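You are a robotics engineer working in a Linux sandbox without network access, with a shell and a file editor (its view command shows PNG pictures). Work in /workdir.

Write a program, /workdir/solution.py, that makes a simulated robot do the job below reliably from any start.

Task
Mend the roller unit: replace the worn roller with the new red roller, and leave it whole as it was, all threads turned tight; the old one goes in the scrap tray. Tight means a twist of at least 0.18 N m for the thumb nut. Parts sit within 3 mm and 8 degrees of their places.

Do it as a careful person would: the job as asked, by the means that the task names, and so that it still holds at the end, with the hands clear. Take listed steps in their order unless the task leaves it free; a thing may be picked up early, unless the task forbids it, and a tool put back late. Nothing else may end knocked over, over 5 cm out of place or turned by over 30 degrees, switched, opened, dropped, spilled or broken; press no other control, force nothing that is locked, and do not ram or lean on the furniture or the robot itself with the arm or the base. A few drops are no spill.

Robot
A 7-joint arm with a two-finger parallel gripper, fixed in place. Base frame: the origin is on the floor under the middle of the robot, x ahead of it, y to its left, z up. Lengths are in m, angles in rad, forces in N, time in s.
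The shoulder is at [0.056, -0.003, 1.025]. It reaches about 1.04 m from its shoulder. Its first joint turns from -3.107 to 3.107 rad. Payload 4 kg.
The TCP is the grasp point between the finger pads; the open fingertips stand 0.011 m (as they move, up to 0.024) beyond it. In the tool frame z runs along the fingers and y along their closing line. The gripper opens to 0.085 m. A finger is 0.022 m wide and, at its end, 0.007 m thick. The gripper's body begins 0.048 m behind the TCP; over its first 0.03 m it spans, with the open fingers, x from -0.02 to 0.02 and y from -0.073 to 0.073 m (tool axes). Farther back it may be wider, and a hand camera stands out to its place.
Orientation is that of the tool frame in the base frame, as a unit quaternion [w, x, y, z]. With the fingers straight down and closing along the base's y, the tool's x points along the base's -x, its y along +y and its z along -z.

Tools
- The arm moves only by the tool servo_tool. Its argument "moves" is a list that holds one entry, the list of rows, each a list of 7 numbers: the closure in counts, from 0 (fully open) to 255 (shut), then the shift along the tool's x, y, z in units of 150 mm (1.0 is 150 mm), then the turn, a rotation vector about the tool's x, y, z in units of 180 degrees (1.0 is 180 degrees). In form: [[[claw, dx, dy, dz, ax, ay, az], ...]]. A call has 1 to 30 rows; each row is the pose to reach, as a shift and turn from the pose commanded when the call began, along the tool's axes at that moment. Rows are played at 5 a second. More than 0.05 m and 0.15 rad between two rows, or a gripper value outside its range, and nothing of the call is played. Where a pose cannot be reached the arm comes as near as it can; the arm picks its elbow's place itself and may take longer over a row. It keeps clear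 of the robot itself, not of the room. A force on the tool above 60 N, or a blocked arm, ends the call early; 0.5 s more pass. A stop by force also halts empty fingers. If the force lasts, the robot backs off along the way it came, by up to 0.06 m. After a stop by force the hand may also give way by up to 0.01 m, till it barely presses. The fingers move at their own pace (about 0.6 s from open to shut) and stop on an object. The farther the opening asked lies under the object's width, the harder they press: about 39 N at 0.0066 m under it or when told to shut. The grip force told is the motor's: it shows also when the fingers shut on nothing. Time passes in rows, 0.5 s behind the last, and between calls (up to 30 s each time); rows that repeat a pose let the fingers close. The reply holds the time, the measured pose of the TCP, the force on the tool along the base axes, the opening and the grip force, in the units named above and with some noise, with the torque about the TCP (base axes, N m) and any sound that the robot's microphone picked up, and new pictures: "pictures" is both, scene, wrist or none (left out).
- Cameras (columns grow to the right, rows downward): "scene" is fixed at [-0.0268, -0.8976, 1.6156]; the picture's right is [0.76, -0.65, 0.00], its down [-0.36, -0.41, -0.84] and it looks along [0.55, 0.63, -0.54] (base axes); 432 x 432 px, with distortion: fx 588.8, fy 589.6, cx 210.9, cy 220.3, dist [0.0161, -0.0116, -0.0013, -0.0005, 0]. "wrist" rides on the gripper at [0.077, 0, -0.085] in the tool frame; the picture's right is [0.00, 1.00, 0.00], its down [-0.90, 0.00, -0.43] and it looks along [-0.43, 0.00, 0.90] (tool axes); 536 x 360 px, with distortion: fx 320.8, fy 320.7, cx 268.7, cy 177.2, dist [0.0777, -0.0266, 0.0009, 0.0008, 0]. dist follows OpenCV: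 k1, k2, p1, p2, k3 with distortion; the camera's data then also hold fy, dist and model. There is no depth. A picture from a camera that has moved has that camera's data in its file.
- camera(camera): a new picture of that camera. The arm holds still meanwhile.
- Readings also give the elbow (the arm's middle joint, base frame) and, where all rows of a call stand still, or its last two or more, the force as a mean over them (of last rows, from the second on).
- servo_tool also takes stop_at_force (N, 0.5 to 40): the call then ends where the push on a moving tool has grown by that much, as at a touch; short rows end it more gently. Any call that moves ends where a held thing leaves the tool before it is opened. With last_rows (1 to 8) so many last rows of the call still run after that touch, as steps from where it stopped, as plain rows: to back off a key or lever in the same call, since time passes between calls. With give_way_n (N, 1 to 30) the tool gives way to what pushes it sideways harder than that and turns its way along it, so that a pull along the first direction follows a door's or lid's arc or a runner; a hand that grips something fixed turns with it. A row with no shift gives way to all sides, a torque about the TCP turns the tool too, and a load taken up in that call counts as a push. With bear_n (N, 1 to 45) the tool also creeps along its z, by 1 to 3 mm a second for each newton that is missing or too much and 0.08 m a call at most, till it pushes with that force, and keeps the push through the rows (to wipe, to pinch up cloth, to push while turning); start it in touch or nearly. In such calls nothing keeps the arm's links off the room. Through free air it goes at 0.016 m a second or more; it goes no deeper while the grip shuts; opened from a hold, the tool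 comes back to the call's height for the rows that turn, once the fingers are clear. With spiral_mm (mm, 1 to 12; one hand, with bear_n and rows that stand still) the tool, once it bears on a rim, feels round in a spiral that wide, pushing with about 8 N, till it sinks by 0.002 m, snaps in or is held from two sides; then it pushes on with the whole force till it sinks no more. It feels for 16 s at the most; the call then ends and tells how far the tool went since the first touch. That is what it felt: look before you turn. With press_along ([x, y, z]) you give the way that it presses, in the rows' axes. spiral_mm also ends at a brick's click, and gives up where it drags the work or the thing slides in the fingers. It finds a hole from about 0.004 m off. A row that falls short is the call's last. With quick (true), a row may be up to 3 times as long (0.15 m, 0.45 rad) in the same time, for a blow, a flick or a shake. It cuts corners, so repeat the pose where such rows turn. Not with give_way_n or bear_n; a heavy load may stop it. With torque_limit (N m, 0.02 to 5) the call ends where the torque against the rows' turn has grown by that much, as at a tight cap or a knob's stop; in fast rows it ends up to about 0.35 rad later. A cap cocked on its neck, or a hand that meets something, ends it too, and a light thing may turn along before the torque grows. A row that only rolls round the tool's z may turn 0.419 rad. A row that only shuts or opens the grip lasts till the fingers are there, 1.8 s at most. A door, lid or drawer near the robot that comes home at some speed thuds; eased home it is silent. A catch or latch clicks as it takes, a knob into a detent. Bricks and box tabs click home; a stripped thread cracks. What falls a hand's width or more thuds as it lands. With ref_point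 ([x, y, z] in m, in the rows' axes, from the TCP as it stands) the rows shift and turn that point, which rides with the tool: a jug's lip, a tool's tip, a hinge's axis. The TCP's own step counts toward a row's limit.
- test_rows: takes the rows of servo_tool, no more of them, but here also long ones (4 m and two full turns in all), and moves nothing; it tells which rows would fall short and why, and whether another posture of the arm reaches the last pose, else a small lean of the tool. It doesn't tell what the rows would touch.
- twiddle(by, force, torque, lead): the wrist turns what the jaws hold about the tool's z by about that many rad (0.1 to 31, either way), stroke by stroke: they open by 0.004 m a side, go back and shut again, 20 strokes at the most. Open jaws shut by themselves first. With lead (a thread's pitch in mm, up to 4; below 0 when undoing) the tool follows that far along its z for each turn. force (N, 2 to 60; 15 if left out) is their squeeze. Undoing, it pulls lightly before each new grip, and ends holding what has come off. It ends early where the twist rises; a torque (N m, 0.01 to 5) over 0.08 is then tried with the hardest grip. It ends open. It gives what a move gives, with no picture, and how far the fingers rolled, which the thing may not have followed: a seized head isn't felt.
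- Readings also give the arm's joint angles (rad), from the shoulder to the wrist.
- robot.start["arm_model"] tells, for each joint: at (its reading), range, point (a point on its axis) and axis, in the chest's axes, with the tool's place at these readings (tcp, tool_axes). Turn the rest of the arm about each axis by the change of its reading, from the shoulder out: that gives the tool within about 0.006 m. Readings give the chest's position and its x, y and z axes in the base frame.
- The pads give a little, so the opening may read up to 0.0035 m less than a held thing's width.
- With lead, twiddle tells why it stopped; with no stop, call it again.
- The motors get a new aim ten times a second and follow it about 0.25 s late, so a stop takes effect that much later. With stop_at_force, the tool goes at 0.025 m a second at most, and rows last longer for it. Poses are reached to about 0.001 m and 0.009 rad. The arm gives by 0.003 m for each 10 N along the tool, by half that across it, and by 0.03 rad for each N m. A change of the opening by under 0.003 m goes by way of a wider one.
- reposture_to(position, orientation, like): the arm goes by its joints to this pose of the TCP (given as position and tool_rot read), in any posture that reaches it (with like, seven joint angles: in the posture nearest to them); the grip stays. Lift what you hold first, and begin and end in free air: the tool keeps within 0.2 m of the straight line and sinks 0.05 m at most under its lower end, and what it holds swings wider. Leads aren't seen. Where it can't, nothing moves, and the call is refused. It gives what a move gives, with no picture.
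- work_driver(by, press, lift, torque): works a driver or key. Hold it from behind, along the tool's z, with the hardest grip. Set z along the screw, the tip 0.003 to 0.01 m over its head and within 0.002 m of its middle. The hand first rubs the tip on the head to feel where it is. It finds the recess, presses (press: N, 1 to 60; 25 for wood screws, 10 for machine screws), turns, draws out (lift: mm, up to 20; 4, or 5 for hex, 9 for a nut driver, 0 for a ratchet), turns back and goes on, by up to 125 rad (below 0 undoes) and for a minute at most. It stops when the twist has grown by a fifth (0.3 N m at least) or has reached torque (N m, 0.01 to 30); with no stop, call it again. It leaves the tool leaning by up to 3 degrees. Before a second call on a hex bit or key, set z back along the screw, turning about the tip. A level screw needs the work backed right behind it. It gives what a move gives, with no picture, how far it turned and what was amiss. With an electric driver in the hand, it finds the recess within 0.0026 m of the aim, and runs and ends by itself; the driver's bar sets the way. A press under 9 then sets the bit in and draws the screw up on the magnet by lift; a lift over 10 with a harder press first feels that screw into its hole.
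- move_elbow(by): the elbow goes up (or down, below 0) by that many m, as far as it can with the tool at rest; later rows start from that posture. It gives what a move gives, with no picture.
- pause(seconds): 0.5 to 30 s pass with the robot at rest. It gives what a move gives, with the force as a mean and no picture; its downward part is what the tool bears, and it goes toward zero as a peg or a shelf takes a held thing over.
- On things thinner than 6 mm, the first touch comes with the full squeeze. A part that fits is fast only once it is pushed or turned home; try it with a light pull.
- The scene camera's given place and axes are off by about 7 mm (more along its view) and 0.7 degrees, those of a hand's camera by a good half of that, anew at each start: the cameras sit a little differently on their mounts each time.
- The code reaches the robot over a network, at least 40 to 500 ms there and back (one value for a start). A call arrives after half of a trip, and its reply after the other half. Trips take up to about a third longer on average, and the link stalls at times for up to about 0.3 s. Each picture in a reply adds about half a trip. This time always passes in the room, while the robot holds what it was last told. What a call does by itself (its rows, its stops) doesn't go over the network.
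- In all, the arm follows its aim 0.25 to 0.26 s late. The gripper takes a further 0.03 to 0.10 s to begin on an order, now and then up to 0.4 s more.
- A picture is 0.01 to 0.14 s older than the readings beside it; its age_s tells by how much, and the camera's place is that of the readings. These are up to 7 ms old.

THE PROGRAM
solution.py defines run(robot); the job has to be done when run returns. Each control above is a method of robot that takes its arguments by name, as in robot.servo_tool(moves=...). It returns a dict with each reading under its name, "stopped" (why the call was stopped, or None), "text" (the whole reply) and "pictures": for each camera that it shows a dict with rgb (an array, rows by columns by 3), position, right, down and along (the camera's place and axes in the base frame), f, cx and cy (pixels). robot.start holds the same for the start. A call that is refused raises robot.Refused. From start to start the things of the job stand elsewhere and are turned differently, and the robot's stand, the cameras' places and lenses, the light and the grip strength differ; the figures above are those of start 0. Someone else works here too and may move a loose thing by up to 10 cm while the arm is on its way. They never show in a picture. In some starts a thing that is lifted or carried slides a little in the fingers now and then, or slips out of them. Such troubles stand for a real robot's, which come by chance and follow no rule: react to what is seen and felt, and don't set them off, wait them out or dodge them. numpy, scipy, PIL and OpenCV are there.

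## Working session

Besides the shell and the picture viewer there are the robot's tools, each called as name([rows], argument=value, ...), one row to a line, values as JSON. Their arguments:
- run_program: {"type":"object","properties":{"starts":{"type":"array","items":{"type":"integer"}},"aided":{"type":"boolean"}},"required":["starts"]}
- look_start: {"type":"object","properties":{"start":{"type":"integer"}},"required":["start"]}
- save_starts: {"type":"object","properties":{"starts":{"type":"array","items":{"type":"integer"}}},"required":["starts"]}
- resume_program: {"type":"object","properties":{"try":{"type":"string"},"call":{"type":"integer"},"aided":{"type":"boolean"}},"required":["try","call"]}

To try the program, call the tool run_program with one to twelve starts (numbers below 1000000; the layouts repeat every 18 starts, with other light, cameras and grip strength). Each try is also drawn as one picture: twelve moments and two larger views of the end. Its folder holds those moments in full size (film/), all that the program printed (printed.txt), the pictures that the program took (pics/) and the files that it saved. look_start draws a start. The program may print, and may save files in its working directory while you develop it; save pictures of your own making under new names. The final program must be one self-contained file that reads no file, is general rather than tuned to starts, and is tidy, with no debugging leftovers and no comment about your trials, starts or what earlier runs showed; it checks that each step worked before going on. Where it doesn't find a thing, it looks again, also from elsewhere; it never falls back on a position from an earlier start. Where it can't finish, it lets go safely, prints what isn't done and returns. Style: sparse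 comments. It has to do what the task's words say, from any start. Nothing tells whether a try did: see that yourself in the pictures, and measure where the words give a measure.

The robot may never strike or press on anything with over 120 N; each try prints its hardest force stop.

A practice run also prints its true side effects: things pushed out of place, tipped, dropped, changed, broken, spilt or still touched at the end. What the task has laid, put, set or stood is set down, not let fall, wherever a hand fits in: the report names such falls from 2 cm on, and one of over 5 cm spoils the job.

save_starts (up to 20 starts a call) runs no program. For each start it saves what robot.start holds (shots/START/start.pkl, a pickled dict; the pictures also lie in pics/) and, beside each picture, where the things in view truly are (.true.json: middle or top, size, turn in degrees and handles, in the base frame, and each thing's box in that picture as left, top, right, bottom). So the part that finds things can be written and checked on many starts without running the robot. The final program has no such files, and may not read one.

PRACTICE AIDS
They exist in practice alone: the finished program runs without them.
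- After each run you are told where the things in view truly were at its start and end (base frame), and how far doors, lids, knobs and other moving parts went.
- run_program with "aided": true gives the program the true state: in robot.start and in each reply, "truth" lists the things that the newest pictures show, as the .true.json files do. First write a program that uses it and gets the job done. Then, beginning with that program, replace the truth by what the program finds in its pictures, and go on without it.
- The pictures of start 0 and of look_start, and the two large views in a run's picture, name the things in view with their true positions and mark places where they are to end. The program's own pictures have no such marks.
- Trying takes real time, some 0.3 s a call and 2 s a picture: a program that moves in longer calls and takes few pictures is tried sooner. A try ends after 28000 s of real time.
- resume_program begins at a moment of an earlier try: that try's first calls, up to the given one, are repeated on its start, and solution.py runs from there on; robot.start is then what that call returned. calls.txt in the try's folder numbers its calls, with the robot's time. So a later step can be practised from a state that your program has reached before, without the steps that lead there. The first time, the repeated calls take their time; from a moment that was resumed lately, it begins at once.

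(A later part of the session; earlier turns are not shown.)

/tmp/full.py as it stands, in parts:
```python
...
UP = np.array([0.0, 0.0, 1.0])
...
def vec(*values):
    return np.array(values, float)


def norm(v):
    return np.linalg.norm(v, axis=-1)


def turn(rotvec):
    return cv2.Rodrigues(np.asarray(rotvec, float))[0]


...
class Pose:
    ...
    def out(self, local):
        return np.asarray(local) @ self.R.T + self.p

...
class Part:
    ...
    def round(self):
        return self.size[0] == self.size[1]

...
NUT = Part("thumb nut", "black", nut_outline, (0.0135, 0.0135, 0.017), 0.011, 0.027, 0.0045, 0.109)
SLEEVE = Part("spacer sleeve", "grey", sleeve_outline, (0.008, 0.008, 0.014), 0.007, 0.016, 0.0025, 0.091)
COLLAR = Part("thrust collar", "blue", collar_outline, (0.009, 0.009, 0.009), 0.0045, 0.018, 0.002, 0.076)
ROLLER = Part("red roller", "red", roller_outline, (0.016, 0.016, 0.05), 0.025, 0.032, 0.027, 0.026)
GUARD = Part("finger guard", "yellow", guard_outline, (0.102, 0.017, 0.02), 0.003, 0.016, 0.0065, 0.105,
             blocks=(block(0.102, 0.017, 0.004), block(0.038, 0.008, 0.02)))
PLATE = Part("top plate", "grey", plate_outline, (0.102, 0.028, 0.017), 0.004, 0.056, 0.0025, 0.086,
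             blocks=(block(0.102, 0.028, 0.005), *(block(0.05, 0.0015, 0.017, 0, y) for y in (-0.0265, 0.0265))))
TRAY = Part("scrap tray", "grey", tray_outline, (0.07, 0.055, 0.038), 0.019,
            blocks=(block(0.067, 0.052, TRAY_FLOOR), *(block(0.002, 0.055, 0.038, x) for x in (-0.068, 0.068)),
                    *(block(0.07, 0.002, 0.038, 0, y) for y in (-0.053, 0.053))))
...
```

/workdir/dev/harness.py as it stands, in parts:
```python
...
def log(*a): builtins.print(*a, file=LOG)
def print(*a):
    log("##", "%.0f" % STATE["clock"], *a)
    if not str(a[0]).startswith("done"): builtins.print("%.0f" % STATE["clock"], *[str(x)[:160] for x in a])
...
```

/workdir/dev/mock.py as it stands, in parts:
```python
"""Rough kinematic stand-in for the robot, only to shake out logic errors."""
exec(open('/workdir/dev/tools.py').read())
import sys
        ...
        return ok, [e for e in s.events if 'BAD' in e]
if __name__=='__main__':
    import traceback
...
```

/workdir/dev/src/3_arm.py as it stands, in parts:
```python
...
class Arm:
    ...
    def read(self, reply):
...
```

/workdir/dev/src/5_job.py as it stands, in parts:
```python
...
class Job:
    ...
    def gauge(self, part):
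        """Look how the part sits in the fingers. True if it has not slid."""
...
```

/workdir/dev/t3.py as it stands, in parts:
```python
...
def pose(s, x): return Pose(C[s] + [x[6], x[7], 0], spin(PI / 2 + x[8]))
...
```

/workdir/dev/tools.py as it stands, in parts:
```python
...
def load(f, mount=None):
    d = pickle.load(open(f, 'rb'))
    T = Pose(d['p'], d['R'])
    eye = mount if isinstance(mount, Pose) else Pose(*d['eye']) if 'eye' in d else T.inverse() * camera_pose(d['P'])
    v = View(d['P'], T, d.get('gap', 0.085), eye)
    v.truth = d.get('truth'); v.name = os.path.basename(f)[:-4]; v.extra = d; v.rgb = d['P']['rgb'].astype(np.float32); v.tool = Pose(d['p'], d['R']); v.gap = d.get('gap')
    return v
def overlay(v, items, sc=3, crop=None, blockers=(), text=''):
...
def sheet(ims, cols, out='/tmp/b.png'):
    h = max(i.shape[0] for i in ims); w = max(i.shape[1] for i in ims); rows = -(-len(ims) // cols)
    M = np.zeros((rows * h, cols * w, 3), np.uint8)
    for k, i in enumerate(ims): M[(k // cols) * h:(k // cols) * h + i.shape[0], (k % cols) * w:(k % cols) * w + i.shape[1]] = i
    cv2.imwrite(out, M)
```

run_program(starts=[0,3,5,11], aided=true)

```text
start 0: the program ran to its end; ended at 632 s after 263 calls; force stops 0; side effects: none; picture: runs/008_start0/film.png
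truly, at the start (base frame, m): red roller middle [0.772, -0.369, 0.765], turned 7.0 degrees; knurled roller middle [0.71, -0.15, 0.791], turned -90.0 degrees; guide roller middle [0.71, -0.194, 0.791], turned -90.0 degrees; top plate middle [0.71, -0.15, 0.834], turned -90.0 degrees; finger guard middle [0.71, -0.15, 0.855], turned -90.0 degrees; thumb nut middle [0.71, -0.062, 0.857], turned -90.0 degrees; thumb nut middle [0.71, -0.238, 0.857], turned -90.0 degrees; worn roller middle [0.71, -0.106, 0.791], turned -90.0 degrees; unit scrap top [0.617, 0.114, 0.744], turned -71.0 degrees
truly, at the end (base frame, m): red roller middle [0.772, -0.369, 0.765], turned 7.0 degrees; knurled roller middle [0.71, -0.15, 0.791], turned -90.0 degrees; guide roller middle [0.71, -0.194, 0.791], turned -90.0 degrees; thrust collar middle [0.635, -0.314, 0.744], turned -90.0 degrees; thrust collar middle [0.71, -0.15, 0.82], turned -90.0 degrees; thrust collar middle [0.71, -0.194, 0.82], turned -90.0 degrees; top plate middle [0.58, -0.151, 0.748], turned -90.0 degrees; finger guard middle [0.5, -0.15, 0.75], turned -90.0 degrees; spacer sleeve middle [0.584, -0.015, 0.747], turned -90.0 degrees; spacer sleeve middle [0.586, -0.286, 0.747], turned -90.0 degrees; thumb nut middle [0.526, -0.009, 0.748], turned -100.0 degrees; thumb nut middle [0.526, -0.289, 0.748], turned -85.0 degrees; worn roller middle [0.617, 0.114, 0.769], turned 19.0 degrees; unit scrap top [0.617, 0.114, 0.744], turned -71.0 degrees; roller unit leaflet middle [0.969, -0.122, 0.873], turned -87.0 degrees; scrap tray middle [0.617, 0.114, 0.759], turned -71.0 degrees
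628 Stopped: row 1 steps farther than a row can; nothing moved
628 Not done: fit the red roller; fit the thrust collar; fit the top plate; fit the right spacer sleeve; fit the left spacer sleeve; fit the finger guard; fit the right thumb
^^^^^^^^^^^^^^^^^^^^^^^^^^^^^^^^^^^^^^^^^^^^^^^^^^^^^^^^^^^^^^^^^^^^^^^^^^^^^^^^^^^^
  File "solution.py", line 585, in follow
    stopped = self.play([(s.p, rotvec_of(s.R)) for s in steps], **options)
  File "solution.py", line 571, in play
    self.reply = self.robot.servo_tool(moves=[rows], **options)
                 ~~~~~~~~~~~~~~~~~~~~~^^^^^^^^^^^^^^^^^^^^^^^^^
  File "solution.py", line 1362, in call
    r = getattr(s.robot, name)(**kw)
           ~~~~~~~~~~~~^^
Refused: row 1 steps farther than a row can; nothing moved

clock 632 calls 261 pics 30

start 3: the program ran to its end; ended at 1307 s after 608 calls; force stops 0; side effects: none; picture: runs/008_start3/film.png
truly, at the start (base frame, m): red roller middle [0.669, -0.258, 0.765], turned 137.0 degrees; knurled roller middle [0.66, -0.05, 0.791], turned -90.0 degrees; guide roller middle [0.66, -0.094, 0.791], turned -90.0 degrees; top plate middle [0.66, -0.05, 0.834], turned -90.0 degrees; finger guard middle [0.66, -0.05, 0.855], turned -90.0 degrees; thumb nut middle [0.66, 0.038, 0.857], turned -90.0 degrees; thumb nut middle [0.66, -0.138, 0.857], turned -90.0 degrees; worn roller middle [0.66, -0.006, 0.791], turned -90.0 degrees; unit scrap top [0.627, 0.278, 0.744], turned -81.0 degrees; scrap tray middle [0.627, 0.278, 0.759], turned -81.0 degrees
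truly, at the end (base frame, m): red roller middle [0.66, -0.006, 0.791], turned 136.0 degrees; knurled roller middle [0.66, -0.05, 0.791], turned -90.0 degrees; guide roller middle [0.66, -0.094, 0.791], turned -90.0 degrees; top plate middle [0.661, -0.051, 0.834], turned -90.0 degrees; finger guard middle [0.66, -0.049, 0.855], turned -90.0 degrees; thumb nut middle [0.66, 0.038, 0.857], turned 103.0 degrees; thumb nut middle [0.66, -0.138, 0.857], turned 92.0 degrees; worn roller middle [0.626, 0.277, 0.769], turned 9.0 degrees; unit scrap top [0.627, 0.278, 0.744], turned -81.0 degrees; roller unit leaflet middle [0.933, -0.12, 0.873], turned -77.0 degrees; scrap tray middle [0.627, 0.278, 0.759], turned -81.0 degrees
739 right spacer sleeve: it has slid in the fingers
794 right spacer sleeve: it has slid in the fingers
882 left spacer sleeve: it has slid in the fingers
clock 1307 calls 608 pics 65

start 5: the program ran to its end; ended at 1132 s after 506 calls; force stops 0; side effects: none; picture: runs/008_start5/film.png
truly, at the start (base frame, m): red roller middle [0.639, -0.355, 0.765], turned 155.0 degrees; knurled roller middle [0.56, -0.2, 0.791], turned -90.0 degrees; guide roller middle [0.56, -0.244, 0.791], turned -90.0 degrees; top plate middle [0.56, -0.2, 0.834], turned -90.0 degrees; finger guard middle [0.56, -0.2, 0.855], turned -90.0 degrees; thumb nut middle [0.56, -0.112, 0.857], turned -90.0 degrees; thumb nut middle [0.56, -0.288, 0.857], turned -90.0 degrees; worn roller middle [0.56, -0.156, 0.791], turned -90.0 degrees; unit scrap top [0.436, 0.008, 0.744], turned -87.0 degrees; scrap tray middle [0.436, 0.008, 0.759], turned -87.0 degrees
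truly, at the end (base frame, m): red roller middle [0.56, -0.156, 0.791], turned 156.0 degrees; knurled roller middle [0.56, -0.2, 0.791], turned -90.0 degrees; guide roller middle [0.56, -0.244, 0.791], turned -90.0 degrees; top plate middle [0.561, -0.2, 0.834], turned -90.0 degrees; finger guard middle [0.559, -0.201, 0.855], turned -90.0 degrees; thumb nut middle [0.56, -0.112, 0.857], turned 87.0 degrees; thumb nut middle [0.56, -0.288, 0.857], turned 98.0 degrees; worn roller middle [0.436, 0.008, 0.769], turned 3.0 degrees; unit scrap top [0.436, 0.008, 0.744], turned -87.0 degrees; scrap tray middle [0.436, 0.008, 0.759], turned -87.0 degrees; roller unit leaflet middle [0.851, -0.137, 0.873], turned -97.0 degrees
clock 1132 calls 506 pics 53

start 11: the program ran to its end; ended at 1368 s after 516 calls; force stops 0; side effects: none; picture: runs/008_start11/film.png
truly, at the start (base frame, m): red roller middle [0.65, -0.098, 0.765], turned 138.0 degrees; knurled roller middle [0.56, -0.15, 0.791], turned -90.0 degrees; guide roller middle [0.56, -0.194, 0.791], turned -90.0 degrees; top plate middle [0.56, -0.15, 0.834], turned -90.0 degrees; finger guard middle [0.56, -0.15, 0.855], turned -90.0 degrees; thumb nut middle [0.56, -0.062, 0.857], turned -90.0 degrees; thumb nut middle [0.56, -0.238, 0.857], turned -90.0 degrees; worn roller middle [0.56, -0.106, 0.791], turned -90.0 degrees; unit scrap top [0.468, 0.118, 0.744], turned -121.0 degrees
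truly, at the end (base frame, m): red roller middle [0.56, -0.106, 0.791], turned 139.0 degrees; knurled roller middle [0.56, -0.15, 0.791], turned -90.0 degrees; guide roller middle [0.56, -0.194, 0.791], turned -90.0 degrees; top plate middle [0.56, -0.151, 0.834], turned -90.0 degrees; finger guard middle [0.561, -0.149, 0.855], turned -90.0 degrees; thumb nut middle [0.56, -0.062, 0.857], turned 95.0 degrees; thumb nut middle [0.56, -0.238, 0.857], turned 77.0 degrees; worn roller middle [0.468, 0.118, 0.769], turned -31.0 degrees; unit scrap top [0.468, 0.118, 0.744], turned -121.0 degrees; roller unit leaflet middle [0.846, -0.205, 0.873], turned -101.0 degrees; scrap tray middle [0.468, 0.118, 0.759], turned -121.0 degrees
952 right thumb nut: it has slid in the fingers
clock 1368 calls 516 pics 55
```

```bash
cd /workdir; grep -v "^   PIC" runs/008_start0/log.txt | grep -B14 -m1 "Stopped" | cut -c1-330; echo; for s in 0 3 5 11; do echo == $s; grep "^## " runs/008_start$s/log.txt | cut -c1-60 | awk '{printf "%s ", $2} END {print ""}'; done
```

```text
249 606.1 fingers<see_loose<locate<transfer 2  [0.6175, 0.1151, 0.8199] yaw -2.816 tilt 0.002 j7 -0.14 F [-0.5, -0.1, -0.5] M [0.01, 0.01, -0.01] gap 0.0463 0.2  mean force: [0.16, 0.0, 0.1] joints allow a turn about the tool's z of: [3.84, -3.665]
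250 610.9 travel<see_loose<locate<transfer 20  [0.6178, 0.1112, 0.8239] yaw 1.571 tilt 0.003 j7 -1.72 F [-0.6, 0.0, 0.2] M [-0.01, 0.04, -0.01] gap 0.0463 0.0  joints allow a turn about the tool's z of: [1.92, -5.585]
251 611.8 look<see_loose<locate<transfer 1 {'pictures': 'wrist'} [0.6178, 0.1111, 0.824] yaw 1.574 tilt 0.003 j7 -1.72 F [-0.1, -0.9, -0.3] M [-0.01, -0.01, 0.03] gap 0.0463 0.0  mean force: [0.2, -0.15, -0.06] joints allow a turn about the tool's z of: [1.92, -5.585]
     ev see_loose worn roller 0.77 [0.6171 0.1134 0.7439] h -2.871 up 1.00
## 612 done: put the worn roller in the scrap tray
252 613.2 fingers<see_loose<locate<transfer 2  [0.6178, 0.1111, 0.824] yaw 1.574 tilt 0.003 j7 -1.72 F [0.0, 0.6, -0.4] M [-0.01, 0.01, 0.0] gap 0.0463 0.0  mean force: [-0.17, -0.21, -0.38] joints allow a turn about the tool's z of: [1.92, -5.585]
253 619.1 travel<see_loose<locate<transfer 24  [0.731, -0.2493, 0.8893] yaw 1.574 tilt 0.006 j7 -1.21 F [-0.2, -0.2, -1.0] M [0.03, -0.04, -0.01] gap 0.0463 0.1  out of reach, approached as far as the arm can: row 23 (row 23: joint 4 at its end (1 is at the shoulder); short by 0.011 m and 0.0 rad) joints allow a turn about the t
254 620.8 travel<see_loose<locate<transfer 7  [0.7314, -0.253, 0.8863] yaw 1.574 tilt 0.009 j7 -1.20 F [0.3, -0.2, -0.7] M [0.0, 0.0, -0.02] gap 0.0463 0.1  out of reach, approached as far as the arm can: row 1 (row 1: joint 4 at its end (1 is at the shoulder); short by 0.043 m and 0.017 rad) joints allow a turn about the tool's
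255 621.7 look<see_loose<locate<transfer 1 {'pictures': 'wrist'} [0.7314, -0.253, 0.8862] yaw 1.574 tilt 0.009 j7 -1.20 F [0.6, 0.2, -0.9] M [0.03, 0.01, 0.01] gap 0.0463 0.1  mean force: [0.3, -0.4, -0.09] joints allow a turn about the tool's z of: [1.745, -4.189]
     ev see_loose red roller 0.00 [ 0.7722 -0.369   0.7399] h -0.120 up 1.00
256 623.4 fingers<lookouts<locate<transfer 2  [0.7314, -0.253, 0.8863] yaw 1.574 tilt 0.009 j7 -1.20 F [0.1, 0.1, 0.1] M [0.04, -0.01, 0.01] gap 0.0851 0.1  mean force: [0.02, -0.22, -0.07] joints allow a turn about the tool's z of: [1.745, -4.189]
257 624.9 travel<lookouts<locate<transfer 9  [0.7304, -0.2538, 0.8944] yaw 1.574 tilt 0.012 j7 -1.20 F [0.8, 0.6, 0.4] M [-0.02, -0.02, 0.04] gap 0.0851 0.0  out of reach, approached as far as the arm can: row 2 (row 2: joint 4 at its end (1 is at the shoulder); short by 0.017 m and 0.0 rad) joints allow a turn about the tool's 
258 625.8 look<lookouts<locate<transfer 1 {'pictures': 'wrist'} [0.7303, -0.2538, 0.894] yaw 1.574 tilt 0.012 j7 -1.20 F [0.6, 0.1, 0.6] M [-0.02, 0.02, 0.0] gap 0.0851 0.1  mean force: [-0.25, 0.26, -0.1] joints allow a turn about the tool's z of: [1.745, -4.189]
259 628.2 travel<lookouts<locate<transfer 24  [0.7302, -0.2582, 0.8972] yaw 1.735 tilt 0.021 j7 -1.03 F [0.2, -0.4, 0.0] M [-0.03, -0.03, 0.01] gap 0.0851 0.2  out of reach, approached as far as the arm can: row 3 (row 3: joint 4 at its end (1 is at the shoulder); short by 0.004 m and 0.052 rad) joints allow a turn about the too
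## 628 Stopped: row 1 steps farther than a row can; nothing moved

== 0
71 240 396 430 462 495 529 534 565 612 628 628 
== 3
78 234 375 406 437 467 499 503 531 573 631 662 695 739 794 836 882 923 954 1085 1216 1256 1293 1300 
== 5
69 223 363 394 425 455 487 491 521 561 617 650 682 715 748 780 910 1038 1080 1119 1126 
== 11
83 262 422 462 499 538 579 584 622 670 717 757 798 840 881 919 952 1113 1258 1306 1352 1360 
```

View /workdir/runs/008_start5/film.png

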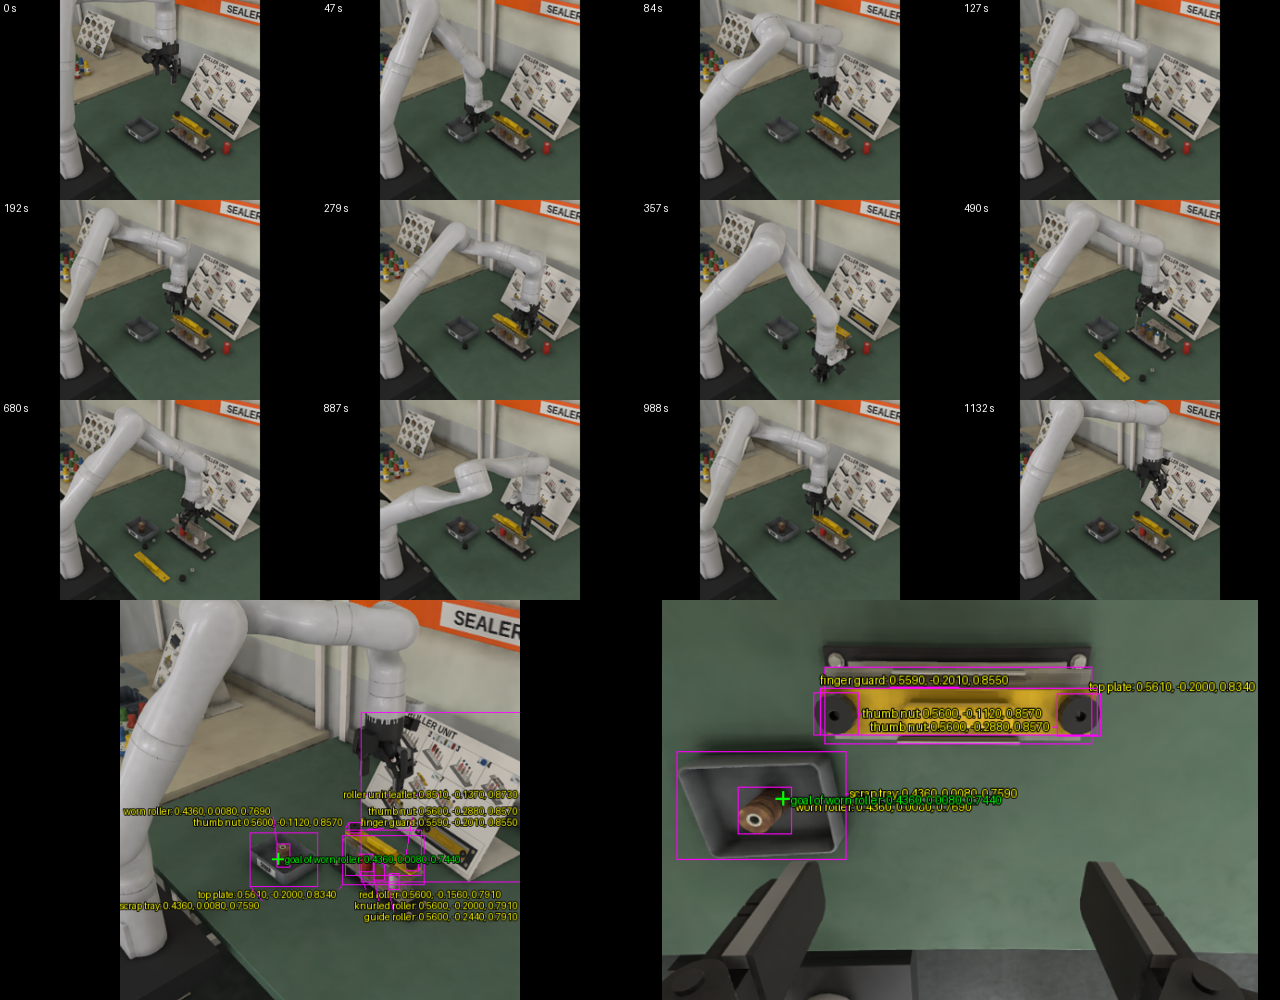

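```bash
cd /workdir; python3 - <<'E'
import pickle, json, numpy as np, glob
for s in range(18):
    st=pickle.load(open(f'shots/{s}/start.pkl','rb')); m=st['arm_model']; P=np.array(m['point'])+st['chest position']; tcp=np.array(m['tcp'])+st['chest position']
    T={}
    for f in glob.glob(f'shots/{s}/pics/*.true.json'):
        d=json.load(open(f))
        for t in (d if isinstance(d,list) else d.get('things',d)): T[t['name']]=t
    sh=P[1]; L=np.linalg.norm(P[3]-P[1])+np.linalg.norm(P[5]-P[3]); h=np.linalg.norm(P[5]-tcp)
    def d(p,z): return np.linalg.norm(np.r_[p[:2],z+h]-sh)
    g=np.array(T['finger guard']['centre']); r=T.get('red roller',{}).get('centre'); tr=T.get('unit scrap',{}).get('top'); w=T.get('worn roller',{}).get('centre')
    print(s,'sh',np.round(sh,3),'L %.3f h %.3f'%(L,h),'unit',g[:2],'nutB %.3f'%d(g+[0,-.088,0],.9),'red',r and r[:2],r and '%.3f'%d(r,.79),'tray',tr and tr[:2],tr and '%.3f'%d(tr,.85), 'worn', w and round(w[1]-g[1],3))
E
for s in 0 3 5 11; do grep -c "out of reach" runs/008_start$s/log.txt; done; grep "out of reach" runs/008_start0/log.txt | cut -c1-90 | head -20; grep -h -o "joints allow.*\|mean force.*" -v runs/008_start*/log.txt | head -0; grep -h "STOP" runs/008_start*/log.txt | sed 's/.*STOP//; s/joints allow.*//; s/mean force.*//; s/[0-9.]\+/N/g' | sort | uniq -c
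```

```text
0 sh [ 0.056 -0.003  1.025] L 0.735 h 0.310 unit [ 0.71 -0.15] nutB 0.719 red [0.772, -0.369] 0.808 tray [0.617, 0.114] 0.589 worn 0.044
1 sh [ 0.056 -0.003  1.025] L 0.735 h 0.310 unit [ 0.66 -0.05] nutB 0.646 red [0.456, -0.273] 0.489 tray [0.539, 0.19] 0.538 worn 0.044
2 sh [0.064 0.003 1.025] L 0.735 h 0.310 unit [ 0.56 -0.05] nutB 0.547 red [0.651, -0.205] 0.627 tray [0.423, 0.223] 0.442 worn 0.044
3 sh [ 0.057 -0.005  1.025] L 0.735 h 0.310 unit [ 0.66 -0.05] nutB 0.644 red [0.669, -0.258] 0.666 tray [0.627, 0.278] 0.650 worn 0.044
4 sh [ 0.062 -0.005  1.025] L 0.735 h 0.310 unit [ 0.66 -0.05] nutB 0.640 red [0.672, -0.32] 0.691 tray [0.639, 0.3] 0.667 worn 0.044
5 sh [ 0.06  -0.005  1.025] L 0.735 h 0.310 unit [ 0.56 -0.2 ] nutB 0.604 red [0.639, -0.355] 0.681 tray [0.436, 0.008] 0.400 worn 0.044
6 sh [ 0.056 -0.004  1.025] L 0.735 h 0.310 unit [ 0.71 -0.15] nutB 0.719 red [0.626, -0.112] 0.585 tray [0.602, 0.171] 0.589 worn 0.044
7 sh [ 0.057 -0.004  1.025] L 0.735 h 0.310 unit [0.71 0.  ] nutB 0.684 red [0.725, -0.272] 0.724 tray [0.737, 0.358] 0.782 worn 0.044
8 sh [ 0.057 -0.004  1.025] L 0.735 h 0.310 unit [ 0.56 -0.05] nutB 0.552 red [0.388, -0.241] 0.413 tray [0.472, 0.202] 0.482 worn 0.044
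9 sh [ 0.06  -0.005  1.025] L 0.735 h 0.310 unit [ 0.66 -0.05] nutB 0.641 red [0.66, -0.228] 0.644 tray [0.683, 0.231] 0.680 worn 0.044
10 sh [ 0.064 -0.004  1.025] L 0.735 h 0.310 unit [0.71 0.  ] nutB 0.677 red [0.77, 0.051] 0.712 tray [0.62, 0.264] 0.632 worn 0.044
11 sh [ 0.058 -0.005  1.025] L 0.735 h 0.310 unit [ 0.56 -0.15] nutB 0.583 red [0.65, -0.098] 0.604 tray [0.468, 0.118] 0.449 worn 0.044
12 sh [ 0.064 -0.004  1.025] L 0.735 h 0.310 unit [ 0.66 -0.1 ] nutB 0.651 red [0.771, 0.023] 0.712 tray [0.729, 0.267] 0.731 worn 0.044
13 sh [ 0.06  -0.005  1.025] L 0.735 h 0.310 unit [ 0.71 -0.05] nutB 0.689 red [0.673, -0.295] 0.682 tray [0.612, 0.299] 0.645 worn 0.044
14 sh [ 0.064 -0.004  1.025] L 0.735 h 0.310 unit [ 0.66 -0.05] nutB 0.639 red [0.743, -0.356] 0.769 tray [0.759, 0.233] 0.747 worn 0.044
15 sh [ 0.056 -0.004  1.025] L 0.735 h 0.310 unit [ 0.66 -0.05] nutB 0.645 red [0.636, -0.308] 0.659 tray [0.73, 0.177] 0.710 worn 0.044
16 sh [ 0.062 -0.005  1.025] L 0.735 h 0.310 unit [ 0.61 -0.15] nutB 0.623 red [0.677, -0.191] 0.646 tray [0.502, 0.099] 0.471 worn 0.044
17 sh [ 0.061 -0.005  1.025] L 0.735 h 0.310 unit [ 0.66 -0.1 ] nutB 0.653 red [0.522, -0.375] 0.595 tray [0.62, 0.2] 0.610 worn 0.044
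6
1
1
1
11 18.4 survey 7  [0.5497, -0.3679, 1.1189] yaw 1.571 tilt 0.002 j7 -0.93 F [0.5, -0.5, 0.
253 619.1 travel<see_loose<locate<transfer 24  [0.731, -0.2493, 0.8893] yaw 1.574 tilt 0.0
254 620.8 travel<see_loose<locate<transfer 7  [0.7314, -0.253, 0.8863] yaw 1.574 tilt 0.00
257 624.9 travel<lookouts<locate<transfer 9  [0.7304, -0.2538, 0.8944] yaw 1.574 tilt 0.01
259 628.2 travel<lookouts<locate<transfer 24  [0.7302, -0.2582, 0.8972] yaw 1.735 tilt 0.0
261 631.5 feel<withdraw 24 {'stop_at_force': 20} [0.7283, -0.2577, 0.9119] yaw 1.735 tilt 
    130  stopped in row N: the force on the tool changed by as much as was asked; the commanded pose now lies on the row's line, as far along as the tool got 
      6  stopped in row N: the torque grew by the amount asked; the commanded pose is now the measured one 
     12  the twist at the wrist rose to the torque asked for 
```

```bash
cd /workdir; for s in 3 11 5; do echo == $s; grep "ev gauge\|^## .*slid" runs/008_start$s/log.txt | cut -c1-120; done; grep -h "ev see_on" runs/008_start*/log.txt | awk '{print $3,$4,$5,$6,$7,$8,$9,$10}' | sort | cut -c1-70 | paste - - | column -t | head -60
```

```text
== 3
     ev gauge red roller 0.83 [ 0.6606 -0.0042  0.8418] h 1.568 up 1.00
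     ev gauge thrust collar 0.56 [ 0.6597 -0.0071  0.8412] h 1.569 up 1.00
     ev gauge top plate 0.71 [ 0.6599 -0.0478  0.8669] h 1.576 up 1.00
     ev gauge right spacer sleeve 0.43 [ 0.6608 -0.1382  0.8664] h 1.574 up 1.00
     ev gauge right spacer sleeve 0.25 [ 0.6601 -0.1383  0.8658] h 1.574 up 1.00
## 739 right spacer sleeve: it has slid in the fingers
     ev gauge right spacer sleeve 0.42 [ 0.6599 -0.137   0.8668] h 1.568 up 1.00
     ev gauge right spacer sleeve 0.31 [ 0.66   -0.1384  0.867 ] h 1.568 up 1.00
## 794 right spacer sleeve: it has slid in the fingers
     ev gauge right spacer sleeve 0.47 [ 0.6584 -0.1332  0.8656] h 1.574 up 1.00
     ev gauge left spacer sleeve 0.42 [0.659  0.0397 0.8664] h 1.574 up 1.00
     ev gauge left spacer sleeve 0.40 [0.6586 0.0365 0.8666] h 1.572 up 1.00
## 882 left spacer sleeve: it has slid in the fingers
     ev gauge left spacer sleeve 0.57 [0.6584 0.0392 0.8672] h 1.571 up 1.00
     ev gauge finger guard 0.86 [ 0.6593 -0.049   0.8666] h 1.575 up 1.00
     ev gauge right thumb nut 0.82 [ 0.6606 -0.1386  0.8661] h -0.756 up 1.00
     ev gauge left thumb nut 0.79 [0.6609 0.0386 0.866 ] h -0.468 up 1.00
== 11
     ev gauge red roller 0.84 [ 0.5595 -0.1061  0.8408] h 1.572 up 1.00
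     ev gauge thrust collar 0.49 [ 0.5599 -0.1043  0.8418] h 1.572 up 1.00
     ev gauge top plate 0.75 [ 0.5595 -0.1493  0.8664] h 1.575 up 1.00
     ev gauge right spacer sleeve 0.53 [ 0.56   -0.2374  0.8671] h 1.578 up 1.00
     ev gauge left spacer sleeve 0.45 [ 0.5588 -0.0608  0.8656] h 1.571 up 1.00
     ev gauge finger guard 0.83 [ 0.5596 -0.1499  0.8681] h 1.579 up 1.00
     ev gauge right thumb nut 0.83 [ 0.561  -0.2371  0.8679] h -0.977 up 1.00
## 952 right thumb nut: it has slid in the fingers
     ev gauge right thumb nut 0.84 [ 0.5606 -0.2388  0.8676] h -0.972 up 1.00
     ev gauge left thumb nut 0.76 [ 0.5611 -0.0608  0.8664] h -0.647 up 1.00
== 5
     ev gauge red roller 0.83 [ 0.56   -0.1548  0.8412] h 1.578 up 1.00
     ev gauge thrust collar 0.57 [ 0.5609 -0.1575  0.8416] h 1.574 up 1.00
     ev gauge top plate 0.75 [ 0.5598 -0.2006  0.867 ] h 1.572 up 1.00
     ev gauge right spacer sleeve 0.44 [ 0.5598 -0.2888  0.866 ] h 1.568 up 1.00
     ev gauge left spacer sleeve 0.40 [ 0.5599 -0.1117  0.8657] h 1.569 up 1.00
     ev gauge finger guard 0.93 [ 0.5602 -0.198   0.8667] h 1.570 up 1.00
     ev gauge right thumb nut 0.85 [ 0.5591 -0.289   0.8662] h -1.063 up 1.00
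     ev gauge left thumb nut 0.75 [ 0.559  -0.1117  0.8677] h -0.752 up 1.00bash: column: command not found
```

```bash
cd /workdir; cat > dev/u2.py <<'E'
exec(open('/workdir/dev/tools.py').read())
import sys
def proto(name):
    for k,p in (('nut',NUT),('sleeve',SLEEVE),('collar',COLLAR),('worn',replace(ROLLER,colour='brown')),('red',ROLLER),('guard',GUARD),('plate',PLATE),('tray',TRAY)):
        if k in name: return p
if __name__=='__main__':
  ims=[]
  for f in sorted(glob.glob('/workdir/runs/008_start*/*gauge.pkl')):
    v=load(f); n,p,R=v.extra['held']
    if not any(k in n for k in sys.argv[1:]): continue
    part=proto(n); pose=v.tool*Pose(p,R)
    tr=[t for t in v.truth if t['name'] in n]
    t=min(tr,key=lambda t:norm(vec(*t['centre'])-pose.p)) if tr else None
    txt='' if not t else 'err %s t%s'%(np.round((vec(*t['centre'])-pose.out(UP*part.size[2]/2))@v.tool.R*1000,0),t['tilt'])
    v.name=f.split('start')[1][:-10]
    ims.append(overlay(v,[(part.outline,pose)],4,(pose.out(UP*part.middle),40),text=txt))
  sheet(ims,5)
E
python3 dev/u2.py sleeve collar nut
```

```text
(no output)
```

View /tmp/b.png

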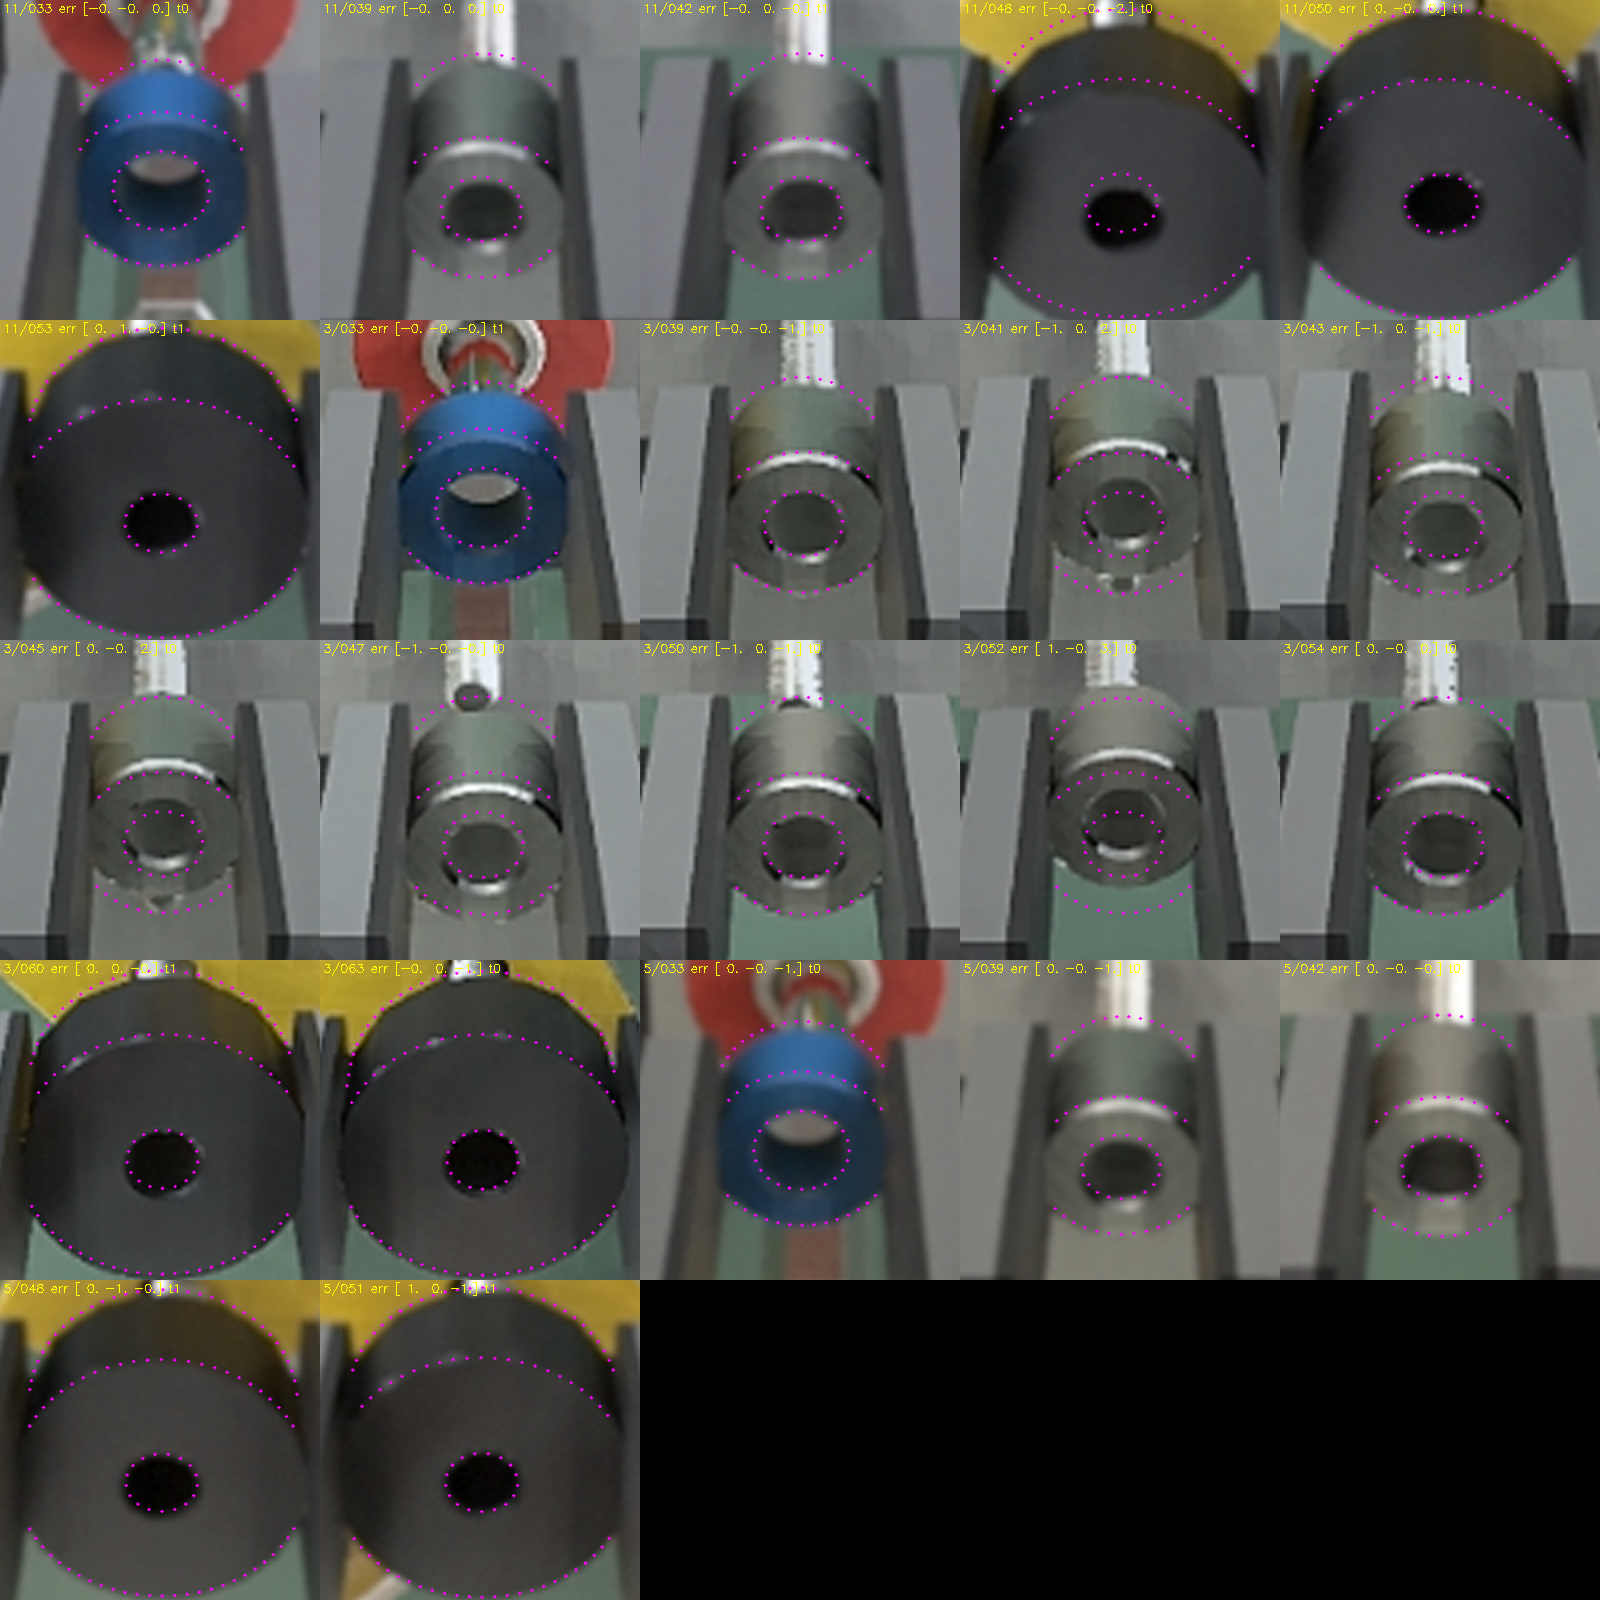

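```bash
cd /workdir; cat > dev/lg.sh <<'E'
#!/bin/bash
# lg.sh run from to : log lines between two clock values, shortened
awk -v a=$2 -v b=$3 '/^[0-9]+ [0-9.]+ /{t=$2} t>=a && t<=b' /workdir/runs/$1/log.txt | sed 's/joints allow a turn.*//; s/mean force: [^]]*]//; s/stopped in row \([0-9]*\): the force.*/force r\1/; s/<transfer//; s/stop_at_force/saf/; s/ M \[[^,]*,[^,]*,/ Mz[/; s/ j7 [-0-9.]*//' | sed "s/{'pictures': 'wrist'}//" | cut -c1-${4:-210}
E
chmod +x dev/lg.sh; dev/lg.sh 008_start3 695 745 260 | grep -v "^   PIC.*xx"; echo; dev/lg.sh 008_start11 919 953
```

```text
308 696.2 fingers<see_loose<locate 2  [0.6601, -0.0487, 0.8831] yaw 1.572 tilt 0.002 F [0.3, 0.8, -0.8] Mz[ 0.01] gap 0.0396 0.0   
309 699.5 travel<see_loose<locate 13  [0.535, -0.1875, 0.8208] yaw 1.572 tilt 0.002 F [0.9, -0.3, 0.3] Mz[ 0.01] gap 0.0396 0.0  
310 700.3 look<see_loose<locate 1  [0.5351, -0.1873, 0.8207] yaw 1.574 tilt 0.002 F [-0.5, -0.4, -0.9] Mz[ -0.04] gap 0.0396 0.0   
   PIC 038_see_loose red roller [0.66, -0.006, 0.791] y136.0 t0; top plate [0.661, -0.051, 0.834] y-90.0 t0; finger guard [0.45, -0.05, 0.75] y-90.0 t0; spacer sleeve [0.536, -0.186, 0.747] y-90.0 t0; thumb nut [0.475, 0.09, 0.748] y-110.0 t0; thumb nut [0.476
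     ev see_loose right spacer sleeve 0.85 [ 0.5356 -0.1864  0.7398] h 1.514 up 1.00
311 701.7 fingers<close_on<pick 2  [0.5351, -0.1873, 0.8207] yaw 1.574 tilt 0.002 F [-0.2, -0.9, 0.8] Mz[ -0.01] gap 0.0298 0.1   
312 705.1 feel<close_on<pick 14 {'saf': 6} [0.5351, -0.187, 0.7677] yaw 1.574 tilt 0.004 F [0.1, -0.1, -0.5] Mz[ 0.01] gap 0.0298 0.1  
313 705.9 settle<close_on<pick 1  [0.5364, -0.1864, 0.767] yaw 1.564 tilt 0.008 F [1.1, 0.0, 0.3] Mz[ 0.01] gap 0.0298 0.0  
314 706.7 settle<close_on<pick 1  [0.5359, -0.186, 0.767] yaw 1.574 tilt 0.006 F [-0.3, -0.2, 0.9] Mz[ -0.01] gap 0.0298 0.0  
315 707.5 settle<close_on<pick 1  [0.5352, -0.1867, 0.766] yaw 1.574 tilt 0.002 F [-0.5, 0.6, -0.7] Mz[ 0.04] gap 0.0298 0.1  
316 708.3 settle<close_on<pick 1  [0.5353, -0.1868, 0.7668] yaw 1.574 tilt 0.002 F [-0.8, -0.5, 0.7] Mz[ -0.01] gap 0.0298 0.1  
317 709.5 fingers<close_on<pick 2  [0.5359, -0.1861, 0.7671] yaw 1.574 tilt 0.002 F [0.3, -0.1, 0.4] Mz[ 0.02] gap 0.0153 28.8   
318 711.3 feel<lift<pick 6 {'saf': 8} [0.5354, -0.1862, 0.7863] yaw 1.574 tilt 0.002 F [-0.4, 0.4, -0.5] Mz[ 0.04] gap 0.0153 28.5  
319 714.5 travel<insert 13  [0.6608, -0.1375, 0.8931] yaw 1.574 tilt 0.004 F [-0.4, 0.5, -0.1] Mz[ 0.01] gap 0.0153 29.3  
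320 715.3 look<gauge<insert 1  [0.661, -0.1378, 0.8937] yaw 1.574 tilt 0.002 F [-0.6, 0.0, 0.3] Mz[ 0.0] gap 0.0153 29.0   
   PIC 039_gauge red roller [0.66, -0.006, 0.791] y136.0 t0; top plate [0.661, -0.051, 0.834] y-90.0 t0; finger guard [0.45, -0.05, 0.75] y-90.0 t0; spacer sleeve [0.661, -0.138, 0.874] y-90.0 t0; thumb nut [0.475, 0.09, 0.748] y-110.0 t0; thumb nut [0.476, -0
     ev gauge right spacer sleeve 0.43 [ 0.6608 -0.1382  0.8664] h 1.574 up 1.00
321 716.2 settle<insert 1  [0.6596, -0.1381, 0.8906] yaw 1.574 tilt 0.002 F [-0.1, 0.0, -0.4] Mz[ -0.01] gap 0.0153 29.3  
322 717.0 settle<insert 1  [0.6601, -0.1373, 0.8898] yaw 1.562 tilt 0.006 F [1.1, -0.1, -0.1] Mz[ 0.02] gap 0.0153 28.8  
323 717.8 settle<insert 1  [0.6607, -0.1369, 0.8902] yaw 1.574 tilt 0.002 F [0.3, -0.4, 0.6] Mz[ 0.02] gap 0.0153 28.8  
324 718.6 settle<insert 1  [0.6598, -0.1377, 0.8909] yaw 1.574 tilt 0.002 F [0.5, -0.8, -0.1] Mz[ -0.01] gap 0.0153 29.1  
325 723.0 feel<insert 19 {'saf': 5} [0.6594, -0.1373, 0.8579] yaw 1.574 tilt 0.002 F [0.0, 0.0, 0.5] Mz[ -0.01] gap 0.0153 28.4 STOP force r19
326 724.2 fingers<insert 2  [0.6602, -0.1379, 0.8581] yaw 1.574 tilt 0.002 F [-0.2, -0.7, -0.1] Mz[ -0.01] gap 0.0297 0.1   
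327 725.2 fingers<see_on_studs<locate 2  [0.6602, -0.1379, 0.8582] yaw 1.574 tilt 0.002 F [0.3, -1.0, 0.8] Mz[ 0.0] gap 0.0297 0.0   
328 726.8 travel<see_on_studs<locate 5  [0.659, -0.1375, 0.8918] yaw 1.574 tilt 0.008 F [-0.4, 0.3, -0.5] Mz[ -0.03] gap 0.0297 0.1  
329 727.6 look<see_on_studs<locate 1  [0.659, -0.1374, 0.8917] yaw 1.574 tilt 0.008 F [-0.1, 0.4, 0.2] Mz[ -0.03] gap 0.0297 0.0   
   PIC 040_see_on_studs red roller [0.66, -0.006, 0.791] y136.0 t0; top plate [0.661, -0.051, 0.834] y-90.0 t0; finger guard [0.45, -0.05, 0.75] y-90.0 t0; spacer sleeve [0.659, -0.137, 0.838] y-90.0 t0; thumb nut [0.475, 0.09, 0.748] y-110.0 t0; thumb nut [0.
     ev see_on_studs right spacer sleeve 0.57 [ 0.6594 -0.1378  0.8333] h 1.572 up 1.00
330 728.7 fingers<close_on<pick 2  [0.659, -0.1375, 0.8917] yaw 1.574 tilt 0.008 F [-0.5, 0.2, -0.7] Mz[ -0.04] gap 0.0297 0.1   
331 730.9 feel<close_on<pick 8 {'saf': 6} [0.6602, -0.1371, 0.8621] yaw 1.572 tilt 0.004 F [-0.6, -0.4, -0.8] Mz[ 0.03] gap 0.0297 0.2  
332 731.6 settle<close_on<pick 1  [0.6583, -0.1375, 0.8602] yaw 1.565 tilt 0.004 F [-0.5, -0.2, 0.1] Mz[ 0.0] gap 0.0297 0.1  
333 732.5 settle<close_on<pick 1  [0.6598, -0.1387, 0.8598] yaw 1.574 tilt 0.006 F [-0.5, 0.0, 0.1] Mz[ 0.01] gap 0.0297 0.0  
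334 733.2 settle<close_on<pick 1  [0.6592, -0.1379, 0.8596] yaw 1.574 tilt 0.003 F [-0.8, -0.6, -0.1] Mz[ -0.01] gap 0.0297 0.0  
335 734.4 fingers<close_on<pick 2  [0.6594, -0.138, 0.8597] yaw 1.574 tilt 0.003 F [-0.1, 0.3, -0.8] Mz[ -0.02] gap 0.0151 28.5   
336 736.8 feel<lift<pick 9 {'saf': 8} [0.6599, -0.1378, 0.8944] yaw 1.574 tilt 0.003 F [-0.3, -0.9, 0.5] Mz[ 0.01] gap 0.0151 28.4  
337 738.2 travel<insert 4  [0.6601, -0.1379, 0.8921] yaw 1.574 tilt 0.003 F [0.2, -1.5, -0.4] Mz[ -0.02] gap 0.0151 28.5  
338 739.0 look<gauge<insert 1  [0.6601, -0.1379, 0.8922] yaw 1.574 tilt 0.003 F [-0.7, 0.0, -0.3] Mz[ -0.01] gap 0.0151 28.7   
   PIC 041_gauge red roller [0.66, -0.006, 0.791] y136.0 t0; top plate [0.661, -0.051, 0.834] y-90.0 t0; finger guard [0.45, -0.05, 0.75] y-90.0 t0; spacer sleeve [0.66, -0.137, 0.871] y-90.0 t0; thumb nut [0.475, 0.09, 0.748] y-110.0 t0; thumb nut [0.476, -0.
     ev gauge right spacer sleeve 0.25 [ 0.6601 -0.1383  0.8658] h 1.574 up 1.00
## 739 right spacer sleeve: it has slid in the fingers
339 742.1 travel<set_down<park 12  [0.5345, -0.1851, 0.8234] yaw 1.565 tilt 0.004 F [-0.4, 0.1, 0.6] Mz[ 0.01] gap 0.0151 29.1  

372 919.3 look<see_on_studs<locate 1  [0.5591, -0.1502, 0.9095] yaw 1.574 tilt 0.006 F [0.5, 0.5, 0.4] Mz[ 0.05] gap 0.0299 0.0   
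   PIC 046_see_on_studs red roller [0.56, -0.106, 0.791] y139.0 t0; top plate [0.56, -0.151, 0.834] y-90.0 t0; finger guard [0.561, -0.149, 0.855] y-90.0 t0; spacer sleeve [0.56, -0.238, 0.838] y-90.0 t0; thumb
     ev see_on_studs finger guard 0.87 [ 0.5604 -0.15    0.8456] h 1.569 up 1.00
## 919 done: fit the finger guard
373 921.4 fingers<see_loose<locate 2  [0.5591, -0.1502, 0.9095] yaw 1.574 tilt 0.006 F [0.4, 0.7, -0.4] Mz[ 0.0] gap 0.0408 0.0   
374 925.2 travel<see_loose<locate 14  [0.3766, -0.2923, 0.8203] yaw 1.578 tilt 0.004 F [0.3, -0.3, -0.5] Mz[ 0.01] gap 0.0408 0.0  
375 926.5 look<see_loose<locate 1  [0.3767, -0.2922, 0.8201] yaw 1.578 tilt 0.004 F [-0.2, 0.6, 0.0] Mz[ 0.01] gap 0.0408 0.1   
   PIC 047_see_loose red roller [0.56, -0.106, 0.791] y139.0 t0; top plate [0.56, -0.151, 0.834] y-90.0 t0; finger guard [0.561, -0.149, 0.855] y-90.0 t0; thumb nut [0.375, -0.009, 0.748] y-100.0 t0; thumb nut 
     ev see_loose right thumb nut 0.78 [ 0.3751 -0.2911  0.74  ] h 1.527 up 1.00
376 928.2 fingers<close_on<pick 2  [0.3767, -0.2922, 0.8201] yaw 1.578 tilt 0.004 F [0.3, 0.8, 1.1] Mz[ 0.0] gap 0.0408 0.0   
377 931.8 feel<close_on<pick 13 {'saf': 6} [0.3747, -0.2904, 0.7701] yaw 1.574 tilt 0.003 F [-0.3, 0.4, 0.3] Mz[ -0.02] gap 0.0408 0.0  
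378 933.0 settle<close_on<pick 1  [0.3751, -0.292, 0.7689] yaw 1.574 tilt 0.003 F [-0.3, 0.6, -1.5] Mz[ 0.0] gap 0.0408 0.1  
379 934.3 settle<close_on<pick 1  [0.3755, -0.2905, 0.7676] yaw 1.574 tilt 0.008 F [-0.2, 0.6, 0.4] Mz[ -0.02] gap 0.0408 0.2  
380 935.4 settle<close_on<pick 1  [0.3745, -0.2914, 0.7677] yaw 1.574 tilt 0.003 F [-0.4, -0.6, -0.3] Mz[ 0.01] gap 0.0408 0.0  
381 936.6 settle<close_on<pick 1  [0.3755, -0.2913, 0.7691] yaw 1.572 tilt 0.010 F [-0.1, -0.8, -0.1] Mz[ 0.01] gap 0.0408 0.0  
382 938.3 fingers<close_on<pick 2  [0.3758, -0.291, 0.769] yaw 1.572 tilt 0.008 F [0.4, 0.6, 0.1] Mz[ 0.01] gap 0.0269 31.3   
383 940.6 feel<lift<pick 6 {'saf': 8} [0.3758, -0.2914, 0.7892] yaw 1.572 tilt 0.008 F [0.4, 0.3, 0.1] Mz[ 0.01] gap 0.0269 31.8  
384 946.5 travel<insert 24  [0.4894, -0.2592, 0.8666] yaw -2.410 tilt 0.008 F [0.0, 0.7, -0.9] Mz[ 0.03] gap 0.0269 31.9  
385 950.4 travel<insert 14  [0.5598, -0.2361, 0.8971] yaw -0.974 tilt 0.002 F [0.1, 0.5, -0.1] Mz[ 0.01] gap 0.0269 32.3  
386 951.6 look<gauge<insert 1  [0.5601, -0.2359, 0.8967] yaw -0.977 tilt 0.002 F [0.2, -0.5, 0.3] Mz[ -0.01] gap 0.0269 31.8   
   PIC 048_gauge red roller [0.56, -0.106, 0.791] y139.0 t0; top plate [0.56, -0.151, 0.834] y-90.0 t0; finger guard [0.561, -0.149, 0.855] y-90.0 t0; thumb nut [0.375, -0.009, 0.748] y-100.0 t0; thumb nut [0.5
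     ev gauge right thumb nut 0.83 [ 0.561  -0.2371  0.8679] h -0.977 up 1.00
## 952 right thumb nut: it has slid in the fingers
```

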